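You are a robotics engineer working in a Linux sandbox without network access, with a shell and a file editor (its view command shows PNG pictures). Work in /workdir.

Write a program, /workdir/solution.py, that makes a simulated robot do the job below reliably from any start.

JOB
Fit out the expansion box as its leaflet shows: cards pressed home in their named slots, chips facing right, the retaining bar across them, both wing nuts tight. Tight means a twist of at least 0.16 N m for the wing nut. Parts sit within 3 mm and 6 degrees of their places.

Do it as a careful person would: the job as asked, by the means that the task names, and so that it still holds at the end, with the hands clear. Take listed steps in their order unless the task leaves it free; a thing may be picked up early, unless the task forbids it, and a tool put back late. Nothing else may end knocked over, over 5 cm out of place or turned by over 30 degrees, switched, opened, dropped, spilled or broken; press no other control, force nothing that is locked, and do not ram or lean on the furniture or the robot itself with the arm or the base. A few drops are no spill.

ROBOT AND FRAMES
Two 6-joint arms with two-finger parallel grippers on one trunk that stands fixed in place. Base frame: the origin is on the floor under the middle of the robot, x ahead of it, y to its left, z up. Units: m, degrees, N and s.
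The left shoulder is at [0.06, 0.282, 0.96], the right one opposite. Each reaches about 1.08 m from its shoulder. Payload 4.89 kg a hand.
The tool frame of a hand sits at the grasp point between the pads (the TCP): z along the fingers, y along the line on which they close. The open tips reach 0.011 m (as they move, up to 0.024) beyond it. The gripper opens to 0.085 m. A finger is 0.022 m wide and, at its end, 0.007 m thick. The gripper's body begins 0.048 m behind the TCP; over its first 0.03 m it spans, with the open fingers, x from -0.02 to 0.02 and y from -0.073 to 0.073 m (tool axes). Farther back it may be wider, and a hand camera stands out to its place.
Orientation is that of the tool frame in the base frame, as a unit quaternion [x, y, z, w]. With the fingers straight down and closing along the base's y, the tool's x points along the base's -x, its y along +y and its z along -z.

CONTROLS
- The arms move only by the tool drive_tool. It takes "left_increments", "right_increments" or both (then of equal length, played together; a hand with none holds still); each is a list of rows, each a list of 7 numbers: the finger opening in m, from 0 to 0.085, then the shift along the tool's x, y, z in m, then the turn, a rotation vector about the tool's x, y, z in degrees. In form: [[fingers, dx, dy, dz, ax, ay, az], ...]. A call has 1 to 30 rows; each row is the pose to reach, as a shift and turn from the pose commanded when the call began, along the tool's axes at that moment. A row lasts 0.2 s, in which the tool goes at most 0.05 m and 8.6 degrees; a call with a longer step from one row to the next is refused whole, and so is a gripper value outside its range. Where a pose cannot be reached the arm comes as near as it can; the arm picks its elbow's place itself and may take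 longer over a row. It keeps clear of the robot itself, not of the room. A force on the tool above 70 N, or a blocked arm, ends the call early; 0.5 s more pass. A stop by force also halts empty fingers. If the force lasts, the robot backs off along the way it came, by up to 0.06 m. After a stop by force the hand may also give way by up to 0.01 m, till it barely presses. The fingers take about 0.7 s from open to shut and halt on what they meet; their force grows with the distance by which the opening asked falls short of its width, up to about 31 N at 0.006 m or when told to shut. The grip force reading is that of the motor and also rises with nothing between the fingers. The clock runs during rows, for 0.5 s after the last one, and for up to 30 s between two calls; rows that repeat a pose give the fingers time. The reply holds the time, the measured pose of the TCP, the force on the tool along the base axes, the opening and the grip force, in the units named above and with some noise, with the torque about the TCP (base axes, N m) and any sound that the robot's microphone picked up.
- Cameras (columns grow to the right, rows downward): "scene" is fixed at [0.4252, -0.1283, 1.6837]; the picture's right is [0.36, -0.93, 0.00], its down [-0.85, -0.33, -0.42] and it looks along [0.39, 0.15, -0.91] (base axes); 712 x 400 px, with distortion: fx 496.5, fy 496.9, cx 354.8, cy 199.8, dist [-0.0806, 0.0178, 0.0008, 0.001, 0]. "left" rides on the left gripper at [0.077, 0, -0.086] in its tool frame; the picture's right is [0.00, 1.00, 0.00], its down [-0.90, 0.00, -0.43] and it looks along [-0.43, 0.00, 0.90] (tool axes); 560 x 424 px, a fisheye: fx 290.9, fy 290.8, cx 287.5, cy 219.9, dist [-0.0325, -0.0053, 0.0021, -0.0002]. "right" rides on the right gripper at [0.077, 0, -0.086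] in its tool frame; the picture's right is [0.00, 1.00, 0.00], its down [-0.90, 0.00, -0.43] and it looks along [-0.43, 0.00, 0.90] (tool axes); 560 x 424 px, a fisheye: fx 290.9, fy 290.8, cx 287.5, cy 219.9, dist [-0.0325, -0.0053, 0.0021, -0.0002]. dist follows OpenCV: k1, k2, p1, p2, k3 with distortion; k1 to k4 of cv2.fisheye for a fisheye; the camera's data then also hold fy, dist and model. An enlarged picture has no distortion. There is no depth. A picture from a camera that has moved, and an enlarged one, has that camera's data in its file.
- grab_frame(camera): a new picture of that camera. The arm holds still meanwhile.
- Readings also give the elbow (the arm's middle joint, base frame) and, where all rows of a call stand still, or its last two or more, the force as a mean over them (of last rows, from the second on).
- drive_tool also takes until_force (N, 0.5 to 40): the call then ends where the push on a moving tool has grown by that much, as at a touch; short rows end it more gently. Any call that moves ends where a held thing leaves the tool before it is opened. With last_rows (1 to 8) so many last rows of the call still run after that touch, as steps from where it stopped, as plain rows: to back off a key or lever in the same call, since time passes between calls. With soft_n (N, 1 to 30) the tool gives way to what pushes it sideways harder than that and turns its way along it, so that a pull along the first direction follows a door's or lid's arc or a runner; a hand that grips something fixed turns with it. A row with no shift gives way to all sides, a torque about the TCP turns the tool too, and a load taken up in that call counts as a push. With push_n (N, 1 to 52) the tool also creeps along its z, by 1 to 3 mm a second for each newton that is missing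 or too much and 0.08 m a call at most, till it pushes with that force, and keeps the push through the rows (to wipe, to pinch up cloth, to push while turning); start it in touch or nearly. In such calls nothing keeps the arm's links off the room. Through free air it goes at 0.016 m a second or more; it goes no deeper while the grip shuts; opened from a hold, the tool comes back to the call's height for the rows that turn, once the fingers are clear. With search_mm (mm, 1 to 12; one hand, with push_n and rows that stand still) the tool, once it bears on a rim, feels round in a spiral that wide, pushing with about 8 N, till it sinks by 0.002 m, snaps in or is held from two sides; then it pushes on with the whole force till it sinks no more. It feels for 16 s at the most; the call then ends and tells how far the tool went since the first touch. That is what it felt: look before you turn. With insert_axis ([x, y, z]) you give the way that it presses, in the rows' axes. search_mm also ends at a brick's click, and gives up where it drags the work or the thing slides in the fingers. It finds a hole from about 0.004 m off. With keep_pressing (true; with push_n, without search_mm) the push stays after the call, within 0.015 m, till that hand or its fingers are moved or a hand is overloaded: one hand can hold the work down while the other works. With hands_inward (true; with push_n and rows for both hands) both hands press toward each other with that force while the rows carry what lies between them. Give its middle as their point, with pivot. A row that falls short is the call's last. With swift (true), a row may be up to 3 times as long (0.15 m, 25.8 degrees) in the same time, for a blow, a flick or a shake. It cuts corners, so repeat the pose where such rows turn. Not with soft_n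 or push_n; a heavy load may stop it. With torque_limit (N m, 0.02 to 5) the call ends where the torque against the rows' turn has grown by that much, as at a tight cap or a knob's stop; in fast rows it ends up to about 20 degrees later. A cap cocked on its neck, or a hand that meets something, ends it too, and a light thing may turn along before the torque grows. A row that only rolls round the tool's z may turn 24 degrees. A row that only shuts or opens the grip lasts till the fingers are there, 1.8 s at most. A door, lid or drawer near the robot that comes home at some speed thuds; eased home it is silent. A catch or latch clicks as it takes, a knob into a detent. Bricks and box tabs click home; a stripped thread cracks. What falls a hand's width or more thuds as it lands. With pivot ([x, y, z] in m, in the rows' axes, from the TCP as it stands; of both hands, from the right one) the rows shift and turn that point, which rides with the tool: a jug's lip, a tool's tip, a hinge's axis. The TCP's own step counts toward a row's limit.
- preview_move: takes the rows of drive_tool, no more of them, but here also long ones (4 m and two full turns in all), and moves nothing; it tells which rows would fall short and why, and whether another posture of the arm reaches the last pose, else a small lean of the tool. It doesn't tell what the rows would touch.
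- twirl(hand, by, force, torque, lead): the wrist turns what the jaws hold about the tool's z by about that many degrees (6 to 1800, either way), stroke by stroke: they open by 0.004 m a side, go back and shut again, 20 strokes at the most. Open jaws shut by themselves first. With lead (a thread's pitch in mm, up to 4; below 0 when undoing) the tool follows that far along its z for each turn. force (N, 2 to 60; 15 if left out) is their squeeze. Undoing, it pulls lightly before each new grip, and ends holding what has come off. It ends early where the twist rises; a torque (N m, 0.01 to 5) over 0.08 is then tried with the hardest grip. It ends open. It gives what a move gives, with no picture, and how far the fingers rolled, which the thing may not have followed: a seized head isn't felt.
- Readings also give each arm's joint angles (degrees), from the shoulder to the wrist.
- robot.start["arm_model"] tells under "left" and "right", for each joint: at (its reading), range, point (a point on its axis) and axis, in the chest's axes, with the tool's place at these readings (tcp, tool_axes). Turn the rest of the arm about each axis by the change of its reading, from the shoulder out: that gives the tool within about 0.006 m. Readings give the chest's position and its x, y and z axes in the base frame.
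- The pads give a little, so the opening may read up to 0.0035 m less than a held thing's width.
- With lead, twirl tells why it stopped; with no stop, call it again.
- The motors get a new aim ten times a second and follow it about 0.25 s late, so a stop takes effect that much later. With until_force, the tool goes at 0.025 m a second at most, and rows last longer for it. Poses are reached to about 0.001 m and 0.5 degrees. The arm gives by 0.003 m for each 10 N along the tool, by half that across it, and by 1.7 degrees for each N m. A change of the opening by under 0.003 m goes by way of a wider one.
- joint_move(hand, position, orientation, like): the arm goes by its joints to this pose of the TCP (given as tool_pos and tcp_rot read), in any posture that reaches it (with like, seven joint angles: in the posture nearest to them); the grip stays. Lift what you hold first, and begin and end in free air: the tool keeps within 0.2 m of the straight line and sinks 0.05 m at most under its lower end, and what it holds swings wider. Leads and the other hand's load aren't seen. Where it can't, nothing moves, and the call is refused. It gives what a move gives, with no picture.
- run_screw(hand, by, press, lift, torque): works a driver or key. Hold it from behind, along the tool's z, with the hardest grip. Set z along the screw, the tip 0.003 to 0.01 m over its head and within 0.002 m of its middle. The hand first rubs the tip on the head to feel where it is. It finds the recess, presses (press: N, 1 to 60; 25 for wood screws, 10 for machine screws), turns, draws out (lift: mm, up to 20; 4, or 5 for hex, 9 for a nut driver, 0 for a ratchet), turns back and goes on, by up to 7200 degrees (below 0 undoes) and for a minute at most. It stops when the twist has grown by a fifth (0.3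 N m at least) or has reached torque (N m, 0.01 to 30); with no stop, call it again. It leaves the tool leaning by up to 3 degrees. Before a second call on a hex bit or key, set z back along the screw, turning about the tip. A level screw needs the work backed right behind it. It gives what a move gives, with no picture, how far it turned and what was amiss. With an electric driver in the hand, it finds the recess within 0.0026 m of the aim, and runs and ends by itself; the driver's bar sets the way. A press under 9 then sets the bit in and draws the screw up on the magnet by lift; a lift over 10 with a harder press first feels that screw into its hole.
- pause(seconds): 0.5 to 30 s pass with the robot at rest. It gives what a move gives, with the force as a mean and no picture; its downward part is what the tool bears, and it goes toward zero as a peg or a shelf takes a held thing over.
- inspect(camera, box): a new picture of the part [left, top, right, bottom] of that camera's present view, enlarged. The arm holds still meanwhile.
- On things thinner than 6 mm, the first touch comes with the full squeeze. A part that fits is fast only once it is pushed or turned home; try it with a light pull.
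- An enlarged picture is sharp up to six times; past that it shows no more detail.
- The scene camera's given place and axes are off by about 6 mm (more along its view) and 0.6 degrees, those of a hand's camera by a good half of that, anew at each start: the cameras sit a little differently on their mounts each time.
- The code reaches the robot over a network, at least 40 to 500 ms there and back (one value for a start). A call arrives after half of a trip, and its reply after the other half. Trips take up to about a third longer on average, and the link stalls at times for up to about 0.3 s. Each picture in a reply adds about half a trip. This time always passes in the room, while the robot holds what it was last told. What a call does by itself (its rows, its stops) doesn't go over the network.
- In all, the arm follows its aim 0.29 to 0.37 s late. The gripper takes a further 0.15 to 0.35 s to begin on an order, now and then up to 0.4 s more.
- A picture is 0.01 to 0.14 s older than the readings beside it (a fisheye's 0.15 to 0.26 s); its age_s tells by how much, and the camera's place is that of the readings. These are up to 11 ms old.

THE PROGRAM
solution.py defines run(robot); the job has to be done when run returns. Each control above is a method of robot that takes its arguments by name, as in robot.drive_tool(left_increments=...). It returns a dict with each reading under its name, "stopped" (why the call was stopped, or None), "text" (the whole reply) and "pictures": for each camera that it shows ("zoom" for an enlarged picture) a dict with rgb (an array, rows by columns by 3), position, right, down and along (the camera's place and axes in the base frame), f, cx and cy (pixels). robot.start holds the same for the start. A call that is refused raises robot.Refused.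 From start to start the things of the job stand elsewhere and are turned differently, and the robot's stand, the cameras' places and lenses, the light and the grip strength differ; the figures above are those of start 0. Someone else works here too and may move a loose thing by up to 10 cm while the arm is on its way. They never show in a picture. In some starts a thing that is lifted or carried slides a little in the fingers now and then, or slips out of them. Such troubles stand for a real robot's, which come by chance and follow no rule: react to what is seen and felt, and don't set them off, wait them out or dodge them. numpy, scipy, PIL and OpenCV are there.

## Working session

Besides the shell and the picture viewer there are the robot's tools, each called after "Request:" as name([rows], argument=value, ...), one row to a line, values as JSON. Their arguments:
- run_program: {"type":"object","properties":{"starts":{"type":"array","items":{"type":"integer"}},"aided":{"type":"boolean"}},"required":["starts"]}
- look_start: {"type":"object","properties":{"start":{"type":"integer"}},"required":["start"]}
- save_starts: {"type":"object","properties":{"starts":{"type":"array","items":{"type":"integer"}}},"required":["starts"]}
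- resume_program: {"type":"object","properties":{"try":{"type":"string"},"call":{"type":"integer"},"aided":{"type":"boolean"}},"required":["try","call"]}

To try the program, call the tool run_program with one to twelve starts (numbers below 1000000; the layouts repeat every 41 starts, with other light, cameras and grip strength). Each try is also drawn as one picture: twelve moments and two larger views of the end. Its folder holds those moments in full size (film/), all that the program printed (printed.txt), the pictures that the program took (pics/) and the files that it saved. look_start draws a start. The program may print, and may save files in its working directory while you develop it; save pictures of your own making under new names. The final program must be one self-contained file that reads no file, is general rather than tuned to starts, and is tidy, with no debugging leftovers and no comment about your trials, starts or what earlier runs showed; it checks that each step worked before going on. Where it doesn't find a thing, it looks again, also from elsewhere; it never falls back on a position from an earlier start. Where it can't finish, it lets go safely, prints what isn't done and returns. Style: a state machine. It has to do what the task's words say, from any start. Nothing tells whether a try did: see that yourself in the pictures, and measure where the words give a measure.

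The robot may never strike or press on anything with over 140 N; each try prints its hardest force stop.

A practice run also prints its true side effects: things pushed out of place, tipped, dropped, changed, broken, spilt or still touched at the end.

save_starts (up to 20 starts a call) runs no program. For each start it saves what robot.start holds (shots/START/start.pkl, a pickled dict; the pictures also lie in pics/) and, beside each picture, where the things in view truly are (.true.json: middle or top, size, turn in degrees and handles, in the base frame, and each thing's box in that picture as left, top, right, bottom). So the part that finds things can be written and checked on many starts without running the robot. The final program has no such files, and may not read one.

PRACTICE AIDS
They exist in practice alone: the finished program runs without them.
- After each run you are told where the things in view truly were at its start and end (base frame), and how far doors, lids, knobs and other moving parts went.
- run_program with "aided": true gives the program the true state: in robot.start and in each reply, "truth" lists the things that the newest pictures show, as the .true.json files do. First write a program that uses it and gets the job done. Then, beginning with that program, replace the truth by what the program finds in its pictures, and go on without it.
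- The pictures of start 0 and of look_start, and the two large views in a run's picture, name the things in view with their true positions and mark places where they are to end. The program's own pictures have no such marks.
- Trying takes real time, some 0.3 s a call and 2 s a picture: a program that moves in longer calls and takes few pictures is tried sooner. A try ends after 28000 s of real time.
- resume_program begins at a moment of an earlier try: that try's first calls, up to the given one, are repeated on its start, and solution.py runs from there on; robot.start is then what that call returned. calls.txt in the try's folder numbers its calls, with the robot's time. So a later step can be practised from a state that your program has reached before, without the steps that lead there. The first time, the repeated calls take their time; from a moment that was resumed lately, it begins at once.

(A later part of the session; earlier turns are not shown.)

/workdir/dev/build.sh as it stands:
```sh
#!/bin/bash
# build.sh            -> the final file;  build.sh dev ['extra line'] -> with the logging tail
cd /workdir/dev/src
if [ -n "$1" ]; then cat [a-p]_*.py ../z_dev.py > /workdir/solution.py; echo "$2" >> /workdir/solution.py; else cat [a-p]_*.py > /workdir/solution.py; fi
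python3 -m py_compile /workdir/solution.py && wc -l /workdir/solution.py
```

```bash
cd /workdir/dev; cat src/e_vision.py src/f_find.py
```

```text
# ------------------------------------------------------------------------------------- pictures

def fisheye_radius(lens, angle):
    return angle * (1 + sum(k * angle ** (2 * i + 2) for i, k in enumerate(lens["dist"])))


def project(lens, points):
    """Pixel places of points given in a camera's frame."""
    if lens.get("model") == "fisheye":
        radius = np.maximum(np.hypot(points[..., :1], points[..., 1:2]), 1e-9)
        flat = points[..., :2] * fisheye_radius(lens, np.arctan2(radius, points[..., 2:])) / radius
    else:
        flat = points[..., :2] / np.maximum(points[..., 2:], 1e-6)
    return flat * np.float32([lens["f"], lens.get("fy", lens["f"])]) + np.float32([lens["cx"], lens["cy"]]) - 0.5


def likeness(tints, colour, palest=0.7):
    """From 0 to 1: how well tints match a colour, which may be somewhat paler or deeper."""
    colour = np.float32(colour)
    depth = np.clip((tints * colour).sum(-1) / (colour * colour).sum(-1), palest, 1.4)
    return np.exp(-((tints - depth[..., None] * colour) ** 2).sum(-1) / 0.05 ** 2)


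class View:
    """A picture from a hand's camera, with the pose of that hand."""

    def __init__(self, arm, picture, cast=1):
        self.arm, self.lens = arm, picture
        self.image = cv2.GaussianBlur(picture["rgb"].astype(np.float32) * arm.balance * cast, (0, 0), 0.7)
        self.size = np.array(self.image.shape[1::-1])
        axes = np.array([picture["right"], picture["down"], picture["along"]]).T
        self.tool = pose(arm.tool[:3, 3])
        self.tool[:3, :3] = Rotation.from_matrix(axes @ CAMERA_MOUNT[:3, :3].T).as_matrix()
        self.hands = [(owner.tool, hand_solids(owner.width)) for owner in (arm, arm.partner)]

    @property
    def camera(self):
        return self.tool @ self.arm.mount

    @property
    def eye(self):
        return self.camera[:3, 3]

    @cached_property
    def tints(self):
        return (self.image + 3) / (self.image + 3).sum(2, keepdims=True) - np.float32(1 / 3)

    @cached_property
    def faintest(self):
        """The least rise in level from pixel to pixel that stands out of the grain."""
        return max(1.2, 2.2 * np.median(norm(np.diff(self.image, axis=0), axis=2)))

    @cached_property
    def edge_gaps(self):
        """For each of eight directions, how far every pixel is from an edge that runs that way."""
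        smooth = cv2.GaussianBlur(self.image, (0, 0), 0.8)
        dx, dy = (cv2.Sobel(smooth, cv2.CV_32F, *order) for order in ((1, 0), (0, 1)))
        edges = cv2.Canny(dx.astype(np.int16), dy.astype(np.int16), 5 * self.faintest, 9 * self.faintest,
                          L2gradient=True) > 0
        runs = np.arctan2((2 * dx * dy).sum(2), (dx * dx - dy * dy).sum(2)) * 4 / np.pi + 4
        return np.stack([cv2.distanceTransform(np.uint8(~(edges & ((runs - k + 0.9) % 8 < 1.8))), cv2.DIST_L2, 3)
                         for k in range(8)])

    def pixels(self, points):
        return project(self.lens, put(inv(self.camera), points))

    def rays(self, pixels):
        """Directions in which pixels look."""
        lens = self.lens
        flat = (pixels + 0.5 - (lens["cx"], lens["cy"])) / (lens["f"], lens.get("fy", lens["f"]))
        radius = np.maximum(norm(flat, axis=1, keepdims=True), 1e-9)
        angle = np.arctan(radius)
        if lens.get("model") == "fisheye":
            angles = np.linspace(0, 1.5, 200)
            angle = np.interp(radius, fisheye_radius(lens, angles), angles)
        return np.c_[flat / radius * np.sin(angle), np.cos(angle)] @ self.camera[:3, :3].T

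    def at_height(self, pixels, height):
        rays = self.rays(pixels)
        return self.eye + rays * (height - self.eye[2]) / np.minimum(rays[:, 2:], -1e-3)

    def colours(self, pixels):
        """The picture at an array of pixel places with two leading axes."""
        return cv2.remap(self.image, pixels.astype(np.float32), None, cv2.INTER_LINEAR,
                         borderMode=cv2.BORDER_REPLICATE)

    def index(self, pixels):
        """Rows and columns of the nearest pixels."""
        return tuple(np.clip(pixels[..., k] + 0.5, 0, self.size[k] - 1).astype(np.int32) for k in (1, 0))

    def inside(self, pixels):
        return ((pixels > 3) & (pixels < self.size - 4)).all(-1)

    def shows(self, points, blockers=()):
        seen = self.inside(self.pixels(points))
        for frame, solids in [*self.hands, *blockers]:
            local = inv(frame)
            seen &= ~hidden(put(local, self.eye), put(local, points), solids)
        return seen

    def match(self, points, colours, blockers):
        """For those of the points that are in sight, how well they show their colours."""
        return likeness(self.tints[self.index(self.pixels(points))], colours, 0.5)[self.shows(points, blockers)]


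# --------------------------------------------------------------------------------- fitting models

def misfit(view, edges, spots, places, tolerance):
    """For each of many poses, from 0 to 1: how far the picture is from showing the edges and colours."""
    local = (inv(view.camera) @ places).astype(np.float32)
    turns, shifts = local[:, :3, :3].transpose(0, 2, 1), local[:, None, :3, 3]
    costs = []
    if len(edges):
        edges = edges[::len(edges) // 110 + 1].astype(np.float32)
        points = edges[:, 0] @ turns + shifts
        pixels = project(view.lens, points)
        run = project(view.lens, points + 0.001 * edges[:, 1] @ turns) - pixels
        ways = np.round(np.arctan2(run[..., 1], run[..., 0]) * 8 / np.pi).astype(np.int32) % 8
        eyes = -(turns @ local[:, :3, 3:])[..., 0]
        facing = np.maximum(*(eyes @ edges[:, k].T - (edges[:, 0] * edges[:, k]).sum(1) for k in (2, 3))) > 0
        limit = np.maximum(tolerance * view.lens["f"] / norm(shifts, axis=2), 2)
        gaps = np.minimum(view.edge_gaps[(ways, *view.index(pixels))] / limit, 1)
        costs.append((np.where(view.inside(pixels), gaps, 0.7) * facing).sum(1) / np.maximum(facing.sum(1), 1))
    if len(spots):
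        pixels = project(view.lens, spots[:, 0].astype(np.float32) @ turns + shifts)
        match = likeness(view.tints[view.index(pixels)], spots[:, 1], 0.5)
        costs.append(1 - (match * view.inside(pixels)).mean(1))
    return np.mean(costs, axis=0) if costs else np.ones(len(places))


def scatter(places, spread, count, generator):
    """So many poses near the given ones. A spread is three shifts and three turns, in the pose's frame."""
    offsets = generator.uniform(-1, 1, (count, 6)) * spread
    steps = np.tile(np.eye(4), (count, 1, 1))
    steps[:, :3, :3] = Rotation.from_rotvec(offsets[:, 3:], degrees=True).as_matrix()
    steps[:, :3, 3] = offsets[:, :3]
    return places[np.arange(count) % len(places)] @ steps


def sliding(place, shift, turn):
    """The spread of a thing that may have slid and turned on what it lies on."""
    upward = place[2, :3] ** 2
    return (*(0.0005 + shift * (1 - upward)), *(0.4 + turn * upward))


def narrow_down(sights, places, spread, tolerance, rounds=3):
    """Keeps the poses that fit best and tries new ones ever closer to them. A sight is a view with
    the edges and spots to look for in it. Returns the poses, best first, and their misfits."""
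    generator = np.random.default_rng(0)
    for step in range(rounds + 1):
        costs = np.mean([misfit(*sight, places, tolerance) for sight in sights], axis=0)
        best = np.argsort(costs)[:30]
        if step == rounds:
            return places[best], costs[best]
        places = np.concatenate([places[best], scatter(places[best], spread, 1200, generator)])
        spread, tolerance = np.multiply(spread, 0.5), max(0.6 * tolerance, 0.001)


def visible(view, model, place, blockers):
    """The model's edge samples that a view should show."""
    edges = model.edges
    sight = put(inv(place), view.eye) - edges[:, 0]
    sight /= norm(sight, axis=1, keepdims=True)
    facing = (edges[:, 2:] * sight[:, None]).sum(2).max(1) > 0.02
    across = np.abs((edges[:, 1] * sight).sum(1)) < 0.997
    return edges[facing & across & view.shows(put(place, edges[:, 0]), [(place, model.solids), *blockers])]


def find_edges(view, edges, place, reach):
    """Looks across each edge sample for the edge in the picture. Returns a function that gives, for
    any pose, how far the samples that found one are from it, in metres."""
    points = put(place, edges[:, 0])
    pixels = view.pixels(points)
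    run = view.pixels(put(place, edges[:, 0] + 1e-4 * edges[:, 1])) - pixels
    run /= norm(run, axis=1, keepdims=True)
    across = run[:, ::-1] * (1, -1)
    scale = np.median(norm(points - view.eye, axis=1)) / view.lens["f"]
    reach = max(reach / scale, 1.5)
    steps = np.arange(-int(2 * reach) - 4, int(2 * reach) + 5) / 2
    lines = pixels[:, None] + steps[:, None] * across[:, None]
    profiles = np.mean([view.colours(lines + k * run[:, None]) for k in (-2, -1, 0, 1, 2)], axis=0)
    rise = norm(profiles[:, 4:] - profiles[:, :-4], axis=2) / 2
    before, here, after, steps = rise[:, :-2], rise[:, 1:-1], rise[:, 2:], steps[3:-3]
    peaks = (here >= before) & (here > after) & (here > view.faintest)
    choice = (peaks * np.sqrt(here) * np.exp(-(steps / reach) ** 2)).argmax(1)
    rows = np.flatnonzero(peaks.any(1))
    before, here, after = (a[rows, choice[rows]] for a in (before, here, after))
    offsets = steps[choice[rows]] + 0.25 * (before - after) / (before - 2 * here + after)
    found = (pixels[rows] * across[rows]).sum(1) + offsets
    return lambda at: ((view.pixels(put(at, edges[rows, 0])) * across[rows]).sum(1) - found) * scale


def adjust(errors, start, spread, width):
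    """Least squares for offsets that are expected within a spread; errors over the width count little."""
    spread = np.asarray(spread, float)
    shares = np.divide(start, spread, out=np.zeros(len(spread)), where=spread > 0)
    for _ in range(4):
        now = errors(shares * spread)
        slopes = np.array([errors((shares + 1e-3 * unit) * spread) - now for unit in np.eye(len(spread))]) / 1e-3
        weighted = slopes / (1 + (now / width) ** 2) * 8 / max(len(now), 1) / 0.0002 ** 2
        shares -= np.linalg.solve(weighted @ slopes.T + np.eye(len(spread)), weighted @ now + shares)
    return shares * spread


def locate(views, model, guess, spread, blockers=()):
    """The pose near a guess in which a model fits the views, and how far they bear it out, from 0 to 1."""
    def sights(place):
        found = [(view, visible(view, model, place, blockers),
                  model.spots[view.shows(put(place, model.spots[:, 0]), blockers)]) for view in views]
        return [sight for sight in found if len(sight[1]) > 10]

    def moved(offsets):
        return guess @ pose(offsets[:3], offsets[3:])

    def searched(start, scope, tolerance):
        places = scatter(start[None], scope, 2500, np.random.default_rng(0))
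        return narrow_down(sights(start), places, np.multiply(scope, 0.25), tolerance)[0][0] if sights(start) else start

    def refined(start):
        offsets = np.r_[(inv(guess) @ start)[:3, 3], turn_of(inv(guess) @ start)]
        for reach in (0.0014, 0.0009, 0.0007):
            seen = sights(moved(offsets))
            if not seen:
                return guess, 0.0
            gauges = [find_edges(view, edges, moved(offsets), reach) for view, edges, _ in seen]
            offsets = adjust(lambda trial: np.concatenate([gauge(moved(trial)) for gauge in gauges]),
                             offsets, spread, reach / 3)
        place = moved(offsets)
        hits = sum((np.abs(gauge(place)) < 0.0005).sum() for gauge in gauges)
        borne_out = hits / sum(len(edges) for _, edges, _ in seen)
        spots = put(place, model.spots[:, 0])
        match = np.concatenate([view.match(spots, model.spots[:, 1], blockers) for view in views])
        return place, borne_out * (min(match.mean() / 0.4, 1) if len(match) else 1)

    fits = [refined(guess), refined(searched(guess, spread, max(max(spread[:3]) / 3, 0.0015)))]
    if fits[1][1] < 0.95 and max(spread[:3]) > 0.004:
        fits.append(refined(searched(fits[1][0], np.minimum(spread, (0.004, 0.004, 0.004, 2, 2, 2)), 0.001)))
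    return max(fits, key=lambda fit: fit[1])


def bar_ends(views, model, place, blockers):
    """How far the views bear out a bar's ends and holes; its long edges alone fit along any straight line."""
    shares, short = [], model.edges[np.abs(model.edges[:, 1, 0]) < 0.99]
    for side in (1, -1):
        end = replace(model, edges=short[side * short[:, 0, 0] > 0])
        seen = [(view, visible(view, end, place, blockers)) for view in views]
        misses = [find_edges(view, edges, place, 0.0007)(place) for view, edges in seen if len(edges)]
        shares.append((sum((np.abs(miss) < 0.0005).sum() for miss in misses) + 0.5)
                      / (sum(len(edges) for _, edges in seen) + 2))
    return np.mean(shares)


def calibrate_camera(views, guess, blockers):
    """Finds how a hand's camera really sits, from views of the box. Returns the box's pose."""
    arm = views[0].arm
    fits = [(view, *locate([view], BOX, guess, (0.012, 0.012, 0.012, 1, 1, 3), blockers)) for view in views]
    fits = [(view, place) for view, place, share in fits if share > BOX.trust]
    if len(fits) < 4:
        raise Trouble(f"the {arm.name} camera does not see the box well enough")

    def errors(offsets):
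        arm.mount = CAMERA_MOUNT @ pose(offsets[6:9], offsets[9:])
        return np.concatenate([gauge(guess @ level(offsets[:3], offsets[5])) for gauge in gauges])

    offsets, spread = np.zeros(12), (0.05, 0.05, 0.05, 0, 0, 10, 0.02, 0.02, 0.02, 3, 3, 3)
    for width in (0.01, 0.0004, 0.0002):
        gauges = [find_edges(view, visible(view, BOX, place, blockers), place, 0.0008) for view, place in fits]
        offsets = adjust(errors, offsets, spread, width)
        left, box = np.median(np.abs(errors(offsets))), guess @ level(offsets[:3], offsets[5])
        fits = [(view, box) for view, _ in fits]
    if left > 0.0004:
        raise Trouble(f"the views of the {arm.name} camera do not agree")
    return box


# --------------------------------------------------------------------------------- finding things

def places_at(points, yaws, rest=np.eye(4)):
    """A pose, turned by each of the yaws and set at each of the points."""
    places = np.tile([spin(yaw) @ rest for yaw in yaws], (len(points), 1, 1, 1))
    places[:, :, :3, 3] += np.reshape(points, (-1, 1, 3))
    return places.reshape(-1, 4, 4)


def seeds(view, colour, height, spacing, blockers=()):
    """Points at a height, spaced on a grid, where the view shows a colour."""
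    rows, columns = np.nonzero(likeness(view.tints, colour, 0.6) > 0.55)
    points = view.at_height(np.c_[columns, rows], height)
    points = points[norm(points - view.eye, axis=1) < 0.9]
    points = points[np.unique(np.round(points[:, :2] / spacing) @ (1, 10000), return_index=True)[1]]
    return points[view.shows(points, blockers)] if len(points) else points


def hunt(view, model, places, spread, count=3):
    """Of many poses, the few that fit best and lie apart, each refined. Returns (misfit, pose), best first."""
    tolerance = 1.5 * spread[0]
    if len(model.spots):
        places = places[np.argsort(misfit(view, (), model.spots, places, tolerance))[:6000]]
    costs = misfit(view, model.edges, model.spots, places, tolerance)
    found = []
    while len(found) < count and len(places):
        near = norm(places[:, :3, 3] - places[costs.argmin(), :3, 3], axis=1) < 0.02
        best, fits = narrow_down([(view, model.edges, model.spots)], places[near], spread, tolerance)
        found.append((fits[0], best[0]))
        places, costs = places[~near], costs[~near]
    return sorted(found, key=RANK)


def hunt_box(view, before=None):
    """Tries the box wherever its green board may show, and around where it stood before."""
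    points = seeds(view, GREEN, TABLE_HEIGHT + MAIN_BOARD, 0.006)
    places = places_at(points, range(0, 360, 5), pose((0.018, 0, -MAIN_BOARD)))
    if before is not None:
        grid = [(x, y, 0) for x, y in itertools.product(np.linspace(-0.06, 0.06, 21), repeat=2)]
        places = np.concatenate([places, before @ places_at(grid, range(-30, 31, 4))])
    return hunt(view, BOX, places, (0.004, 0.004, 0.004, 0, 0, 3))


def hunt_card(view, card, table, blockers):
    points = seeds(view, card.spots[0, 1], table + CARD_IN_HOLDER, 0.004, blockers)
    return hunt(view, card, places_at(points, range(0, 180, 6), pose((0.0045, 0, 0))), (0.003, 0.003, 0.001, 0, 0, 3))


def hunt_bar(view, bar, table, blockers):
    flanks = patch(WOOD, np.linspace(-0.12, 0.12, 9), (-0.02, 0.02), -BAR_THICKNESS)
    points = seeds(view, STEEL, table + BAR_ON_REST, 0.007, blockers)
    return hunt(view, replace(bar, spots=np.concatenate([bar.spots, flanks])), places_at(points, range(0, 180, 3)),
                (0.004, 0.004, 0.001, 0, 0, 1.5), 2)


def hunt_specks(view, table, blockers):
    """Small steel things on the wood. Returns (misfit, pose) like the other hunts, but with no turn."""
    steel = np.uint8(likeness(view.tints, STEEL, 0.6) > 0.45)
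    count, labels, _, middles = cv2.connectedComponentsWithStats(cv2.dilate(steel, np.ones((5, 5))))
    areas = np.bincount(labels[steel > 0], minlength=count)
    found = []
    for point, area in zip(view.at_height(middles[1:], table + HUB_HEIGHT), areas[1:]):
        area = area * (norm(point - view.eye) / view.lens["f"]) ** 2
        if 1e-5 < area < 5e-4 and norm(point - view.eye) < 0.8 and view.shows(point[None], blockers)[0]:
            wood = view.match(point + [0.026 * direction(yaw) for yaw in range(0, 360, 15)], WOOD, ())
            found.append((1 - wood.sum() / 24 * min(area / 6e-5, 1), pose(point - UP * HUB_HEIGHT)))
    return sorted(found, key=RANK)[:4]


def hunt_nut(view, nut, point):
    grid = [point + (x, y, 0) for x, y in itertools.product(np.linspace(-0.018, 0.018, 19), repeat=2)]
    return hunt(view, nut, places_at(grid, range(0, 180, 10)), (0.0012, 0.0012, 0, 0, 0, 5), 1)


def triangulate(views):
    """Points in space for the corners that the first view shares with the others."""
    greys = [cv2.cvtColor(view.lens["rgb"], cv2.COLOR_RGB2GRAY) for view in views]
    tracks = [cv2.goodFeaturesToTrack(greys[0], 2000, 0.005, 4)[:, 0]]
    rough = views[0].eye + 0.45 * views[0].rays(tracks[0])
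    for view, grey in zip(views[1:], greys[1:]):
        tracks.append(cv2.calcOpticalFlowPyrLK(greys[0], grey, tracks[0], np.float32(view.pixels(rough)),
                                               winSize=(13, 13), maxLevel=2, flags=cv2.OPTFLOW_USE_INITIAL_FLOW)[0])
    rays = [view.rays(track) for view, track in zip(views, tracks)]
    across = [np.eye(3) - ray[:, :, None] * ray[:, None] for ray in rays]
    pulls = sum(part @ view.eye for part, view in zip(across, views))
    points = (inv(sum(across) + 1e-9 * np.eye(3)) @ pulls[..., None])[..., 0]
    misses = np.max([norm(view.pixels(points) - track, axis=1) for view, track in zip(views, tracks)], axis=0)
    return points[(misses < 0.7) & views[0].shows(points)]


def find_leaflet(views, box):
    """The leaflet's pose (origin under its middle, z up, y away from the robot), its half width, and
    its top edge (how far back, how high); None if the views show no board that stands up."""
    points = triangulate(views) - box[:3, 3]
    points = points[(norm(points[:, :2], axis=1) < 0.48) & (points[:, 2] > 0.04) & (points[:, 2] < 0.5)]
    if len(points) < 40:
        return None
    trios = points[np.random.default_rng(0).integers(len(points), size=(3, 1000))]
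    normals = np.cross(trios[1] - trios[0], trios[2] - trios[0])
    normals /= norm(normals, axis=1, keepdims=True) + 1e-12
    near = (np.abs(((points[:, None] - trios[0]) * normals).sum(2)) < 0.008) & (np.abs(normals[:, 2]) < 0.7) \
        & (norm(normals, axis=1) > 0.5)
    board = points[near[:, near.sum(0).argmax()]]
    if len(board) < 40 or np.ptp(board[:, 2]) < 0.1:
        return None
    normal = np.linalg.svd(board - board.mean(0), full_matrices=False)[2][2]
    frame = spin(heading(normal * np.sign(normal @ direction(heading(box[:3, 3])))) - 90)
    x, y, z = put(inv(frame), board).T
    slope, foot = np.polyfit(z, y, 1)
    left, right = np.sort(x)[[1, -2]]
    top = np.sort(z)[-2] + 0.012
    return pose(box[:3, 3]) @ frame @ pose(((left + right) / 2, foot, 0)), (right - left) / 2 + 0.015, slope * top, top


def find_back_edge(views, leaflet, blockers):
    """The middle of the table's back edge, as a pose with y away from the robot; None if it is not seen."""
    xs, ys = np.arange(-0.6, 0.6, 0.01), np.arange(0.02, 0.2, 0.002)
    grid, marks = put(leaflet, patch(WOOD, xs, ys, 0)[:, 0]), []
    for view in views:
        warmth = view.tints[view.index(view.pixels(grid))] @ (1, 0, -1)
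        for x, row in zip(xs, np.where(view.shows(grid, blockers), warmth, np.nan).reshape(len(xs), -1)):
            fall = np.nan_to_num(np.convolve(row, np.repeat((-1, 1), 8) / 8, "valid"))
            marks += [(x, ys[fall.argmax() + 8])] * int(fall.max() > 0.08)
    if len(marks) < 30:
        return None
    x, y = np.transpose(marks)
    slope, offset = max(itertools.product(np.linspace(-0.1, 0.1, 41), ys),
                        key=lambda line: np.exp(-((y - line[0] * x - line[1]) / 0.004) ** 2).sum())
    return leaflet @ level((0, offset, 0), np.degrees(slope))


def white_balance(views, box):
    """Gains that turn the cream of the box's ledge white."""
    ledge = put(box, patch(STEEL, (-0.108, -0.1, 0.1, 0.108), (-0.074, -0.068), RIM)[:, 0])
    cream = np.median(np.vstack([view.colours(view.pixels(ledge)[None])[0][view.shows(ledge)] for view in views]), 0)
    return np.float32(cream.mean() / cream)


def chip_side(views, place, blockers):
    """Above 0 where the chips of a card face its +x, below 0 where they face away: they make a face busy."""
    votes = 0.0
    for view in views:
        eye = put(inv(place), view.eye) + 0.04 * UP
        face = put(place, [(np.sign(eye[0]) * 0.001, y, z) for y in np.linspace(-0.042, 0.042, 40)
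                           for z in np.linspace(-0.06, -0.022, 20)])
        pixels, seen = view.pixels(face), view.shows(face, [(place, CARD_SOLIDS), *blockers])
        levels = np.where(seen, np.log(view.colours(pixels[None])[0].sum(1) + 10), np.nan).reshape(40, 20)
        steps = np.abs(np.r_[np.diff(levels, axis=0).ravel(), np.diff(levels, axis=1).ravel()])
        if abs(eye[0]) > 0.18 * norm(eye) and np.isfinite(steps).sum() > 300:
            edgy = max((view.edge_gaps.min(0)[view.index(pixels[seen])] < 1.5).mean(), 0.1)
            votes += np.sign(eye[0]) * (np.log(np.nanpercentile(steps, 75) / 0.11) + np.log(edgy / 0.23))
    return votes
```

```bash
cd /workdir/dev; cat src/f_loose.py src/h_looks.py; cat lg.sh; ls /workdir/runs | tail -5
```

```text
# ------------------------------------------------------------------------- finding what has fallen

# Ways to lie on the table in which steel shows little of itself: model, roll, and how far to search round a rough fit.
FAINT_RESTS = {BAR: [(LOOSE_BAR, 0, 0.015, 2), (BAR_ON_EDGE, 90, 0.015, 2)],
               NUT: [(LOOSE_NUT, 0, 0.006, 90), (LOOSE_NUT, 180, 0.006, 90)]}


class Clue:
    """What a view says about where a part of some colour may be, given the things that are known.
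    Of those, look-alikes may show that colour themselves."""

    def __init__(self, view, colour, things, lookalikes):
        self.view = view
        rows, columns = np.mgrid[2:view.size[1]:4, 2:view.size[0]:4]
        rays = view.rays(np.c_[columns.ravel(), rows.ravel()])
        self.depth, lookalike = (
            cv2.resize(np.min([entry(put(inv(frame), view.eye), rays @ frame[:3, :3], solids)
                               for frame, solids in group], axis=0).reshape(rows.shape),
                       tuple(view.size), interpolation=cv2.INTER_NEAREST)
            for group in ([*view.hands, *things, *lookalikes], lookalikes))
        if colour == STEEL:
            sure = np.zeros(self.depth.shape, bool)
            likely = (likeness(view.tints, STEEL, 0.6) > 0.45) & (view.image.mean(2) > 0.55 * np.median(view.image))
        else:
            hue = np.divide(colour, norm(colour))
            strength = view.tints @ hue * (view.tints @ hue > 0.79 * norm(view.tints, axis=2))
            strength = cv2.medianBlur(np.float32(strength), 5)
            sure, likely = (cv2.morphologyEx(np.uint8(strength > least), cv2.MORPH_CLOSE, np.ones((15, 15))) > 0
                            for least in (norm(colour), max(0.4 * norm(colour), 1.75 * hue @ WOOD)))
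        self.support = np.float32(np.where(sure | likely & (lookalike > self.depth), 1, np.where(likely, 0.1, -0.6)))

    def blobs(self, area):
        """Where the colour shows on at least a tenth of an area: points on what is behind, nearest in size first."""
        mask = cv2.morphologyEx(np.uint8((self.support == 1) & (self.depth > 0.17) & (self.depth < 0.8)),
                                cv2.MORPH_OPEN, np.ones((3, 3)))
        count, labels = cv2.connectedComponents(cv2.dilate(mask, np.ones((15, 15))))
        found = []
        for label in range(1, count):
            rows, columns = np.nonzero((labels == label) & (mask > 0))
            depth = np.percentile(self.depth[rows, columns], 20)
            share = len(rows) * (depth / self.view.lens["f"]) ** 2 / area
            if 0.1 < share < 3:
                ray = self.view.rays(np.array([[columns.mean(), rows.mean()]]))[0]
                found.append((abs(np.log(share / 0.7)), self.view.eye + depth * ray))
        return [point for _, point in sorted(found, key=RANK)]

    def backing(self, points):
        """Up to 1 where points (in the camera's frame) show the colour, 0 where hidden, else below 0."""
        pixels = project(self.view.lens, points)
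        index = self.view.index(pixels)
        return self.support[index] * (self.view.inside(pixels) & (norm(points, axis=-1) < self.depth[index] + 0.003))

    def cover(self, grains, places):
        """For each of many poses, the solid angle that it accounts for, less that which speaks against it."""
        local = (inv(self.view.camera) @ places).astype(np.float32)
        points = np.float32(grains[:, 0]) @ local[:, :3, :3].transpose(0, 2, 1) + local[:, None, :3, 3]
        middles = points.mean(1, keepdims=True)
        sights = np.abs(middles @ local[:, :3, :3])[:, 0] / norm(middles, axis=2) ** 3
        return (self.backing(points) * (sights @ grains[:, 1].T)).sum(1)


def hunt_loose(clues, shape, point, reach):
    """Poses near a point, turned any way, that account for what the clues show; the best first."""
    generator = np.random.default_rng(0)
    size, back = shape.radius, pose(-shape.middle)
    points = point + generator.uniform(-reach, reach, (60000, 3))
    points = points[np.argsort(-sum(clue.backing(put(inv(clue.view.camera), points)) for clue in clues))[:1500]]
    places = np.tile(np.eye(4), (24000, 1, 1))
    places[:, :3, :3] = Rotation.random(len(places), random_state=0).as_matrix()
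    places[:, :3, 3] = np.resize(points, (len(places), 3))

    def worth(places, tolerance=None):
        covered = sum(clue.cover(shape.grains, places @ back) * norm(point - clue.view.eye) ** 2 for clue in clues)
        astray = sum(misfit(clue.view, shape.loose.edges, (), places @ back, tolerance) for clue in clues if tolerance)
        return covered / shape.area - astray

    def apart(places, worths, count):
        marks, kept = 0.7 * size * places[:, :3, :3] + places[:, :3, 3:], []
        for k in np.argsort(-worths)[:2000]:
            if len(kept) < count and (np.abs(marks[kept] - marks[k]).max((1, 2)) > 0.12 * size).all():
                kept.append(k)
        return places[kept]

    places = apart(places, worth(places), 300)
    for step, (count, brood, turn) in enumerate(((200, 16, 20), (100, 20, 14), (50, 30, 9), (12, 40, 6),
                                                 (30, 40, 8), (20, 50, 5), (10, 70, 3), (5, 90, 1.5))):
        if step == 4:
            places = np.concatenate([places @ pose(turn=(roll, 0, 0)) @ spin(yaw)
                                     for roll in (0, 90, 180, 270) for yaw in (0, 180)])
        spread = (*np.radians(turn) * np.maximum(shape.half, min(size, 0.04)), turn, turn, turn)
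        young = np.concatenate([places, scatter(places, spread, brood * len(places), generator)])
        worths = worth(young, 0.003 if step >= 4 else None).reshape(-1, len(places))
        places = apart(young[worths.argmax(0) * len(places) + np.arange(len(places))], worths.max(0), count)
    return places @ back


def locate_loose(clues, shape, point, blockers, table):
    """The best fit of a part that lies anyhow near a point: how far the views bear it out, and its pose."""
    views = [clue.view for clue in clues]

    def rated(guess, model=shape.loose, spread=(*np.maximum(shape.half / 12, 0.003), *[0.2 / shape.radius + 1] * 3)):
        place, share = locate(views, model, guess, spread, blockers)
        cover = np.mean([clue.cover(shape.grains, place[None])[0] * norm(point - clue.view.eye) ** 2 for clue in clues])
        plain = cover > 0.06 * shape.area or shape is NUT and share > 0.88
        if not plain or put(place, shape.points)[:, 2].min() < table - 0.004:
            return 0.0, place
        if shape is CARD:
            share += 0.03 * np.clip(chip_side(views, place, blockers), -2, 2)
        if shape is BAR:
            share *= min(bar_ends(views, model, place, blockers) / 0.44, 1)
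        return share + shape.loose.trust - model.trust, place

    options = [rated(guess) for guess in hunt_loose(clues, shape, point, shape.radius + 0.02)]
    best = max(options, key=RANK)[1]
    options += [rated(best @ spin(yaw)) for yaw in (0, 180)]
    for model, roll, shift, turn in FAINT_RESTS.get(shape, ()):
        guess = spin(heading(best[:3, 0])) @ pose(turn=(roll, 0, 0)) @ pose(-shape.middle)
        guess = shifted(guess, (*put(best, shape.middle)[:2], table - put(guess, shape.loose.edges[:, 0])[:, 2].min()))
        options.append(rated(guess, model, sliding(guess, shift, turn)))
    share, place = max(options, key=RANK)
    if shape is BAR and tilt(place) > 100:
        place = place @ pose((0, 0, -BAR_THICKNESS), (180, 0, 0))
    return share, place


# -------------------------------------------------------------------------------------- looking

CALIBRATION_VIEWS = ((0.26, 0, 0), (0.25, 70, 0), (0.27, 45, 25), (0.27, -45, 25), (0.25, -70, 0), (0.2, 0, -12))
CASTS = np.float32([(1 + warmth, 1, 1 - warmth) for warmth in (0, 0.05, -0.05, 0.1, -0.1)])
BOX_RIM = corners([block(0.115, (-0.08, 0.063), RIM * np.ones(2))])


class Lookout(Workplace):
    """Finds and measures things with the hands' cameras."""

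    def blockers(self, but=None):
        """Whatever may hide something from a camera, apart from the hands. The box comes first."""
        loads = [(arm.tool @ arm.held, arm.load.shape.solids) for arm in self.arms if arm.load and arm.load is not but]
        return [*self.standing(but), *self.backdrop, *loads]

    def box_near(self, point):
        """The box's pose, if a look at a point shows it under any of the colour casts that a camera may have."""
        arm = self.use(self.nearest_arm(point))
        self.look_at(arm, point, 0.5, lean=10)
        picture = arm.whole_view().lens
        options = [(*option, cast) for cast in CASTS for option in hunt_box(View(arm, picture, cast))]
        cost, place, cast = min(options, key=RANK, default=(1, None, 1))
        if cost < 0.48:
            arm.balance = arm.balance * cast
            return place

    def leaflet_views(self, arm, away):
        """Three pictures side by side of what is behind the box, the middle one first."""
        point = self.box[:3, 3] + 0.12 * UP + 0.1 * direction(heading(self.box[:3, 3]))
        views = []
        for aside in (-0.06, 0, 0.06):
            self.look_at(arm, point, away, lean=30, aside=aside)
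            views.append(arm.whole_view())
        return [views[1], views[0], views[2]]

    def fence_off(self, views):
        """Measures the leaflet and the wall, which is taken to begin at the table's back edge."""
        found = find_leaflet(views, self.box)
        if found is None:
            raise Trouble("the leaflet is not to be seen")
        leaflet, half, back, top = found
        board = (leaflet @ pose(turn=(-np.degrees(np.arctan2(back, top)), 0, 0)),
                 [block(half + 0.006, (-0.008, 0.03), (0, np.hypot(back, top) + 0.006))])
        self.wall = find_back_edge(views, leaflet, [board])
        if self.wall is None:
            self.wall = leaflet @ pose((0, back + 0.035, 0))
        self.backdrop = [board, (self.wall, [block(2, (0, 2), 1)])]

    def calibrate(self, arm):
        """Takes an arm into use; the first time, measures its camera's seat and colours on the box."""
        self.use(arm)
        if not arm.calibrated:
            views = []
            for away, turn, lean in CALIBRATION_VIEWS:
                self.look_at(arm, put(self.box, UP * RIM), away, turn, lean)
                views.append(arm.view(put(self.box, BOX_RIM)))
            self.box = calibrate_camera(views, self.box, self.blockers()[1:])
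            arm.balance, arm.calibrated = arm.balance * white_balance(views, self.box), True
        return arm

    def measure_box(self, arm):
        """Measures the box anew, from elsewhere if need be. Returns whether it still stands where it stood."""
        before, start = self.box, arm.aim
        for away in (None, 0.25, 0.4):
            if away:
                self.look_at(arm, put(self.box, UP * RIM), away)
            guesses = [place for _, place in hunt_box(arm.whole_view(), before)[:2]] if away else [self.box]
            for guess in guesses:
                guess = level((*guess[:2, 3], self.table), heading(guess[:3, 0]))
                place, share = locate([arm.view(put(guess, BOX_RIM))], BOX, guess, (0.006, 0.006, 0.0003, 0, 0, 2),
                                      self.blockers()[1:])
                moved = norm((place - before)[:3, 3])
                if share > BOX.trust * (0.8 if moved < 0.0015 else 1):
                    self.box = place
                    if away:
                        self.travel(arm, start)
                    return moved < 0.005
        raise Trouble("the box is not to be seen")

    def measure(self, arm, part, guess, spread, more_views=()):
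        """The part's pose, if the camera shows it near a guess."""
        model = part.model if tilt(guess) < 15 else part.shape.loose
        view = arm.view(put(guess, part.shape.points), max(0.01, *spread[:3]))
        for views, trust in [([*more_views, view], 0.85)] * len(more_views) + [([view], 1)]:
            place, share = locate(views, model, guess, spread, self.blockers(part))
            if share > trust * model.trust:
                return place

    def side_views(self, points):
        """The parked hand's view of points near the box, set right by the box in the same picture."""
        if norm((points.mean(0) - self.box[:3, 3])) > 0.25:
            return []
        view = self.arm.partner.view(np.vstack([put(self.box, BOX_RIM), points]))
        place, share = locate([view], BOX, self.box, (0.012, 0.012, 0.012, 0.4, 0.4, 0.4), self.blockers()[1:])
        view.tool = self.box @ inv(place) @ view.tool
        return [view] if share > BOX.trust else []

    def measure_held(self, arm, more_views=None):
        """Measures how the part sits in the fingers, and returns by how much that has changed.
        A card shows its tilt only to the other hand's camera."""
        part, before = arm.load, arm.cargo()
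        arm.come_to_rest()
        if more_views is None:
            more_views = self.side_views(put(arm.tool, before)) if part.shape is not NUT else []
        guess = arm.tool @ arm.held
        play = part.shape.play if tilt(guess) < 15 else (0.006, 0.006, 0.006, 6, 6, 6)
        for wider in (1, 2.5):
            seen = self.measure(arm, part, guess, np.multiply(play, wider), more_views)
            if seen is not None:
                arm.held = inv(arm.tool) @ seen
                return np.abs(arm.cargo() - before).max()
        arm.slipped = True
        raise Trouble(f"the {part.name} is not to be seen in the {arm.name} hand")

    def measure_offered(self, giver):
        """The same for a part between both hands. Held by a small patch, it may have swung far about that."""
        part, before = giver.load, giver.cargo()
        others = [giver.partner] * giver.partner.calibrated
        if not giver.grasp.firm:
            views = [arm.view(put(giver.tool, before), 0.04) for arm in (*others, giver)]
            hinge, fits = UP * (tip_depth(giver.width) - 0.004), []
            for angle in range(-72, 73, 12):
                guess = giver.tool @ turned(giver.held, hinge, (0, angle, 0))
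                place, share = locate(views, part.shape.loose, guess, (0.006, 0.004, 0.006, 5, 7, 5),
                                      self.blockers(part))
                fits.append((share - 0.08 * bool(angle), place))
            share, place = max(fits, key=RANK)
            if share > part.shape.loose.trust:
                giver.held = inv(giver.tool) @ place
        self.measure_held(giver, [arm.view(put(giver.tool, giver.cargo())) for arm in others])
        return np.abs(giver.cargo() - before).max()

    def search_points(self, part):
        """Where to look for a part: where it went missing or its like were seen, then along the table."""
        near = [part.lost] + [other.origin[:3, 3] for other in self.parts[::-1]
                              if other.shape is part.shape and other.origin is not None]
        along = self.wall[:3, 0] * (1 if part.shape is CARD else -1)
        points = [point for point in near if point is not None][:1]
        points += [self.box[:3, 3] + step * along for step in (0.27, 0, -0.27, 0.42, -0.42)]
        return [np.r_[point[:2], self.table + 0.02] for point in points]

    def seen_in_box(self, arm, part, height):
        """The pose of a part, if it is in its place or within a height over it."""
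        self.look_at(arm, put(self.box, part.seat[:3, 3]), 0.2)
        self.measure_box(arm)
        guess = shifted(self.box @ part.seat, UP * height / 2)
        if part.shape is NUT:
            return self.measure(arm, part, guess, (0.0015, 0.0015, height / 2, 6, 6, 90))
        views = [arm.view(put(guess, part.shape.points), 0.02)]
        if part.shape is BAR:
            self.look_across(arm, guess @ spin(90), 0.12, 0.23)
            spread = (height / 4, height / 4, height, 200 * height, 300 * height, 1)
            return self.measure(arm, part, guess, spread, views)
        views.append(self.face_view(arm, guess, 0.1))
        spread = (0.002, 0.001 + height / 6, 0.002 + height / 2, 250 * height, 1 + 60 * height, 1)
        return self.read_card(arm, part, guess, spread, views)

    def search(self, part):
        """Looks for a part from one place after another; any likely sight of it gets a closer look."""
        seat = put(self.box, part.seat[:3, 3])
        if part.lost is not None and norm((part.lost - seat)[:2]) < 0.03:
            place = self.seen_in_box(self.calibrate(self.nearest_arm(seat)), part, part.shape.entry + 0.004)
            if place is not None:
                return place
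        examined = []
        for point in self.search_points(part):
            arm = self.calibrate(self.nearest_arm(point))
            self.look_at(arm, point, 0.35)
            view = arm.view([point], 0.2)
            for sightings in (self.laid_out,) if part.lost is None else (self.fallen, self.laid_out):
                for examine, guess in sightings(view, part):
                    earlier = [spot for way, spot in examined if way == examine and norm(spot - guess[:3, 3]) < 0.02]
                    if self.is_free(part, guess) and len(earlier) < 1 + (part.lost is None):
                        examined.append((examine, guess[:3, 3]))
                        place = examine(self.calibrate(self.nearest_arm(guess[:3, 3])), part, guess)
                        if place is not None and self.is_free(part, place):
                            return place

    def is_free(self, part, place):
        """Whether a place is over the table and not that of another such part."""
        x, y, _ = put(inv(self.wall), place[:3, 3])
        return abs(x) < 0.62 and -0.5 < y < 0 and all(
            norm((other.pose - place)[:3, 3]) > 0.012 for other in self.parts
            if other is not part and other.shape is part.shape and other.pose is not None)

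    def laid_out(self, view, part):
        """Sightings of a part that stands as it is laid out: each a way to examine it and a guess of its pose."""
        screens = [(self.box, [block(0.115, (-0.08, 0.063), (0, STUD_TOP + 0.02))]), *self.backdrop]
        if part.shape is NUT:
            options, examine = hunt_specks(view, self.table, screens), self.examine_nut
        elif part.shape is BAR:
            options, examine = hunt_bar(view, part.model, self.table, screens), self.examine_bar
        else:
            options, examine = hunt_card(view, part.model, self.table, screens)[:2], self.examine_card
        return [(examine, guess) for cost, guess in options if cost < 0.55]

    def fallen(self, view, part):
        """Sightings of a part that may lie anyhow, and the spots beneath where it went missing."""
        points = self.clue(view, part).blobs(part.shape.area)[:5]
        points.sort(key=lambda point: norm((point - part.lost)[:2]))
        beneath = np.minimum(part.lost, (np.inf, np.inf, self.table + part.shape.radius / 2))
        sightings = [(self.examine_fallen, pose(point)) for point in [*points[:3], beneath]]
        x, y, _ = put(inv(self.box), part.lost)
        if part.shape is NUT and abs(x) < 0.14 and abs(y) < 0.04:
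            on_bar = [(self.examine_nut, self.box @ pose((along, 0, BAR_HOME)))
                      for along in (x, x - 0.03, x + 0.03) if abs(along) < 0.12]
            sightings = on_bar[:1] + sightings[:-1] + on_bar[1:] + sightings[-1:]
        return sightings

    def clue(self, view, part):
        things = [*self.standing(part), (self.box, TUB_SOLIDS), (self.box, [block(2, 2, (-0.1, 0))])]
        lookalikes = [(self.box, BOX_SOLIDS), *self.backdrop] + [(self.box, TUB_SOLIDS)] * (part.colour == GREEN)
        if part.colour == STEEL:
            lookalikes = [(place, np.add(solids, block(0.003, 0.003, 0.002)))
                          for place, solids in [*things[:-1], *self.backdrop]
                          if solids is not HOLDER_SOLIDS and solids is not REST_SOLIDS]
        return Clue(view, part.colour, things, lookalikes)

    def examine_fallen(self, arm, part, guess):
        shape, views = part.shape, []
        points, margin = guess[None, :3, 3], shape.radius + 0.025
        for stations in (((0, 0), (0, 0.09), (0, -0.09)), ((-30, 0.04), (20, -0.04))):
            for lean, aside in stations:
                self.look_at(arm, points.mean(0), 0.24, lean=lean, aside=aside)
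                views.append(arm.view(points, margin))
            share, place = locate_loose([self.clue(view, part) for view in views], shape, points.mean(0),
                                        self.blockers(part), self.table)
            if share > shape.loose.trust:
                return place
            if share < (0.2 if shape is BAR else 0.35):
                break
            points, margin = put(place, corners(shape.solids)), 0.03

    def look_across(self, arm, place, aside, away):
        """Looks at a pose from so far along its x, on the arm's side of it if above 0."""
        toward = place[:3, 0] @ direction(heading(arm.shoulder - place[:3, 3]))
        self.look_at(arm, put(place, (np.copysign(1, toward) * aside - 0.06 * toward, 0, 0)), away)

    def face_view(self, arm, place, aside):
        """A view of an upright card from so far off its plane."""
        self.look_across(arm, place, aside, 0.2)
        return arm.view(put(place, corners(CARD_SOLIDS)), 0.02)

    def examine_card(self, arm, card, guess):
        view = self.face_view(arm, guess, 0.08)
        options = [place for _, place in hunt_card(view, card.model, self.table, self.backdrop)]
        guess = next((place for place in options if norm((place - guess)[:3, 3]) < 0.04), guess)
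        return self.read_card(arm, card, guess, (0.005, 0.006, 0.002, 3, 3, 4), [view])

    def read_card(self, arm, card, guess, spread, views):
        """The pose of an upright card, chips toward +x, or None. Adds views until it is clear where the chips are."""
        blockers = self.blockers(card)
        for aside in (None, -0.08, 0.14, -0.14):
            if aside:
                views.append(self.face_view(arm, guess, aside))
            place, share = locate(views, card.model, guess, spread, blockers)
            if share < card.model.trust:
                return None
            side = chip_side(views, place, blockers)
            if abs(side) > 0.5:
                return place @ spin(0 if side > 0 else 180)

    def examine_bar(self, arm, bar, guess):
        self.look_at(arm, guess[:3, 3], 0.25)
        views, blockers = [arm.view(put(guess, corners(BAR_SOLIDS)), 0.015)], self.blockers(bar)
        place, share = locate(views, bar.model, guess, (0.012, 0.006, 0.002, 1, 2, 3), blockers)
        if share > 0.88 * bar.model.trust and bar_ends(views, bar.model, place, blockers) > 0.52:
            return place

    def examine_nut(self, arm, nut, guess):
        """The pose of an upright nut, or None. A second view tells how high it stands."""
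        self.look_at(arm, guess[:3, 3], 0.22)
        views = [arm.view([guess[:3, 3]], 0.035)]
        guess = hunt_nut(views[0], nut.model, guess[:3, 3])[0][1]
        place, share = locate(views, nut.model, guess, (0.002, 0.002, 0.0005, 0, 0, 6))
        if share > nut.model.trust:
            self.look_at(arm, place[:3, 3], 0.22, aside=0.07 * arm.side)
            views.append(arm.view([place[:3, 3]], 0.035))
            place, share = locate(views, nut.model, place, (0.003, 0.003, 0.008, 0, 0, 3), self.blockers(nut))
        return place if share > nut.model.trust else None
#!/bin/bash
# compact logs of a batch: lg.sh 036 [max lines]
cd /workdir/runs
for d in $1_*; do echo "== $d"; grep -v "check_others [a-z]* [a-z]* [a-z]*$\|find_box\|survey\|finish\|heard\|is in place\|is tight\|give_up\|search/examine\|commanded pose is now" $d/dev.txt | awk '!(/LOOSE/ && match($0,/share 0\.[0-4]/))' | sed -E "s/wing nut/nut/g; s/retaining //g; s/ c[0-9]+ / /; s/TROUBLE /T /; s/ at \[[^]]*\] err/ err/; s/NO GRASP ([a-z ]*) .*/NO GRASP \1/; s/\{'name'.*'centre': (\[[^]]*\]).*'yaw': ([-0-9.]*), 'tilt': ([0-9]*).*/\1 \2 \3/; s/ +/ /g; s/makeshift/mk/; s/_run_code\///" | grep -v "lies where no\|is not to be found\|hand_over [a-z]* [a-z]* [a-z]*$\|side_views\|read_card\|take True\|had to be pushed\|^[0-9]*s shove [a-z]* [a-z]* [a-z]*$" | cut -c1-135 | head -${2:-60}; done
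046_start187
046_start188
046_start189
046_start190
046_start191
```

```bash
cd /workdir/dev; cp -r src old/src_047; ./build.sh; tail -8 /workdir/solution.py
```

```text
2363 /workdir/solution.py
            self.park(arm)


def run(robot):
    job = Job(robot)
    job.run()
    left = [part.name for part in job.parts if not part.done]
    print("not done: " + ", ".join(left) if left else "the expansion box is fitted out")
```

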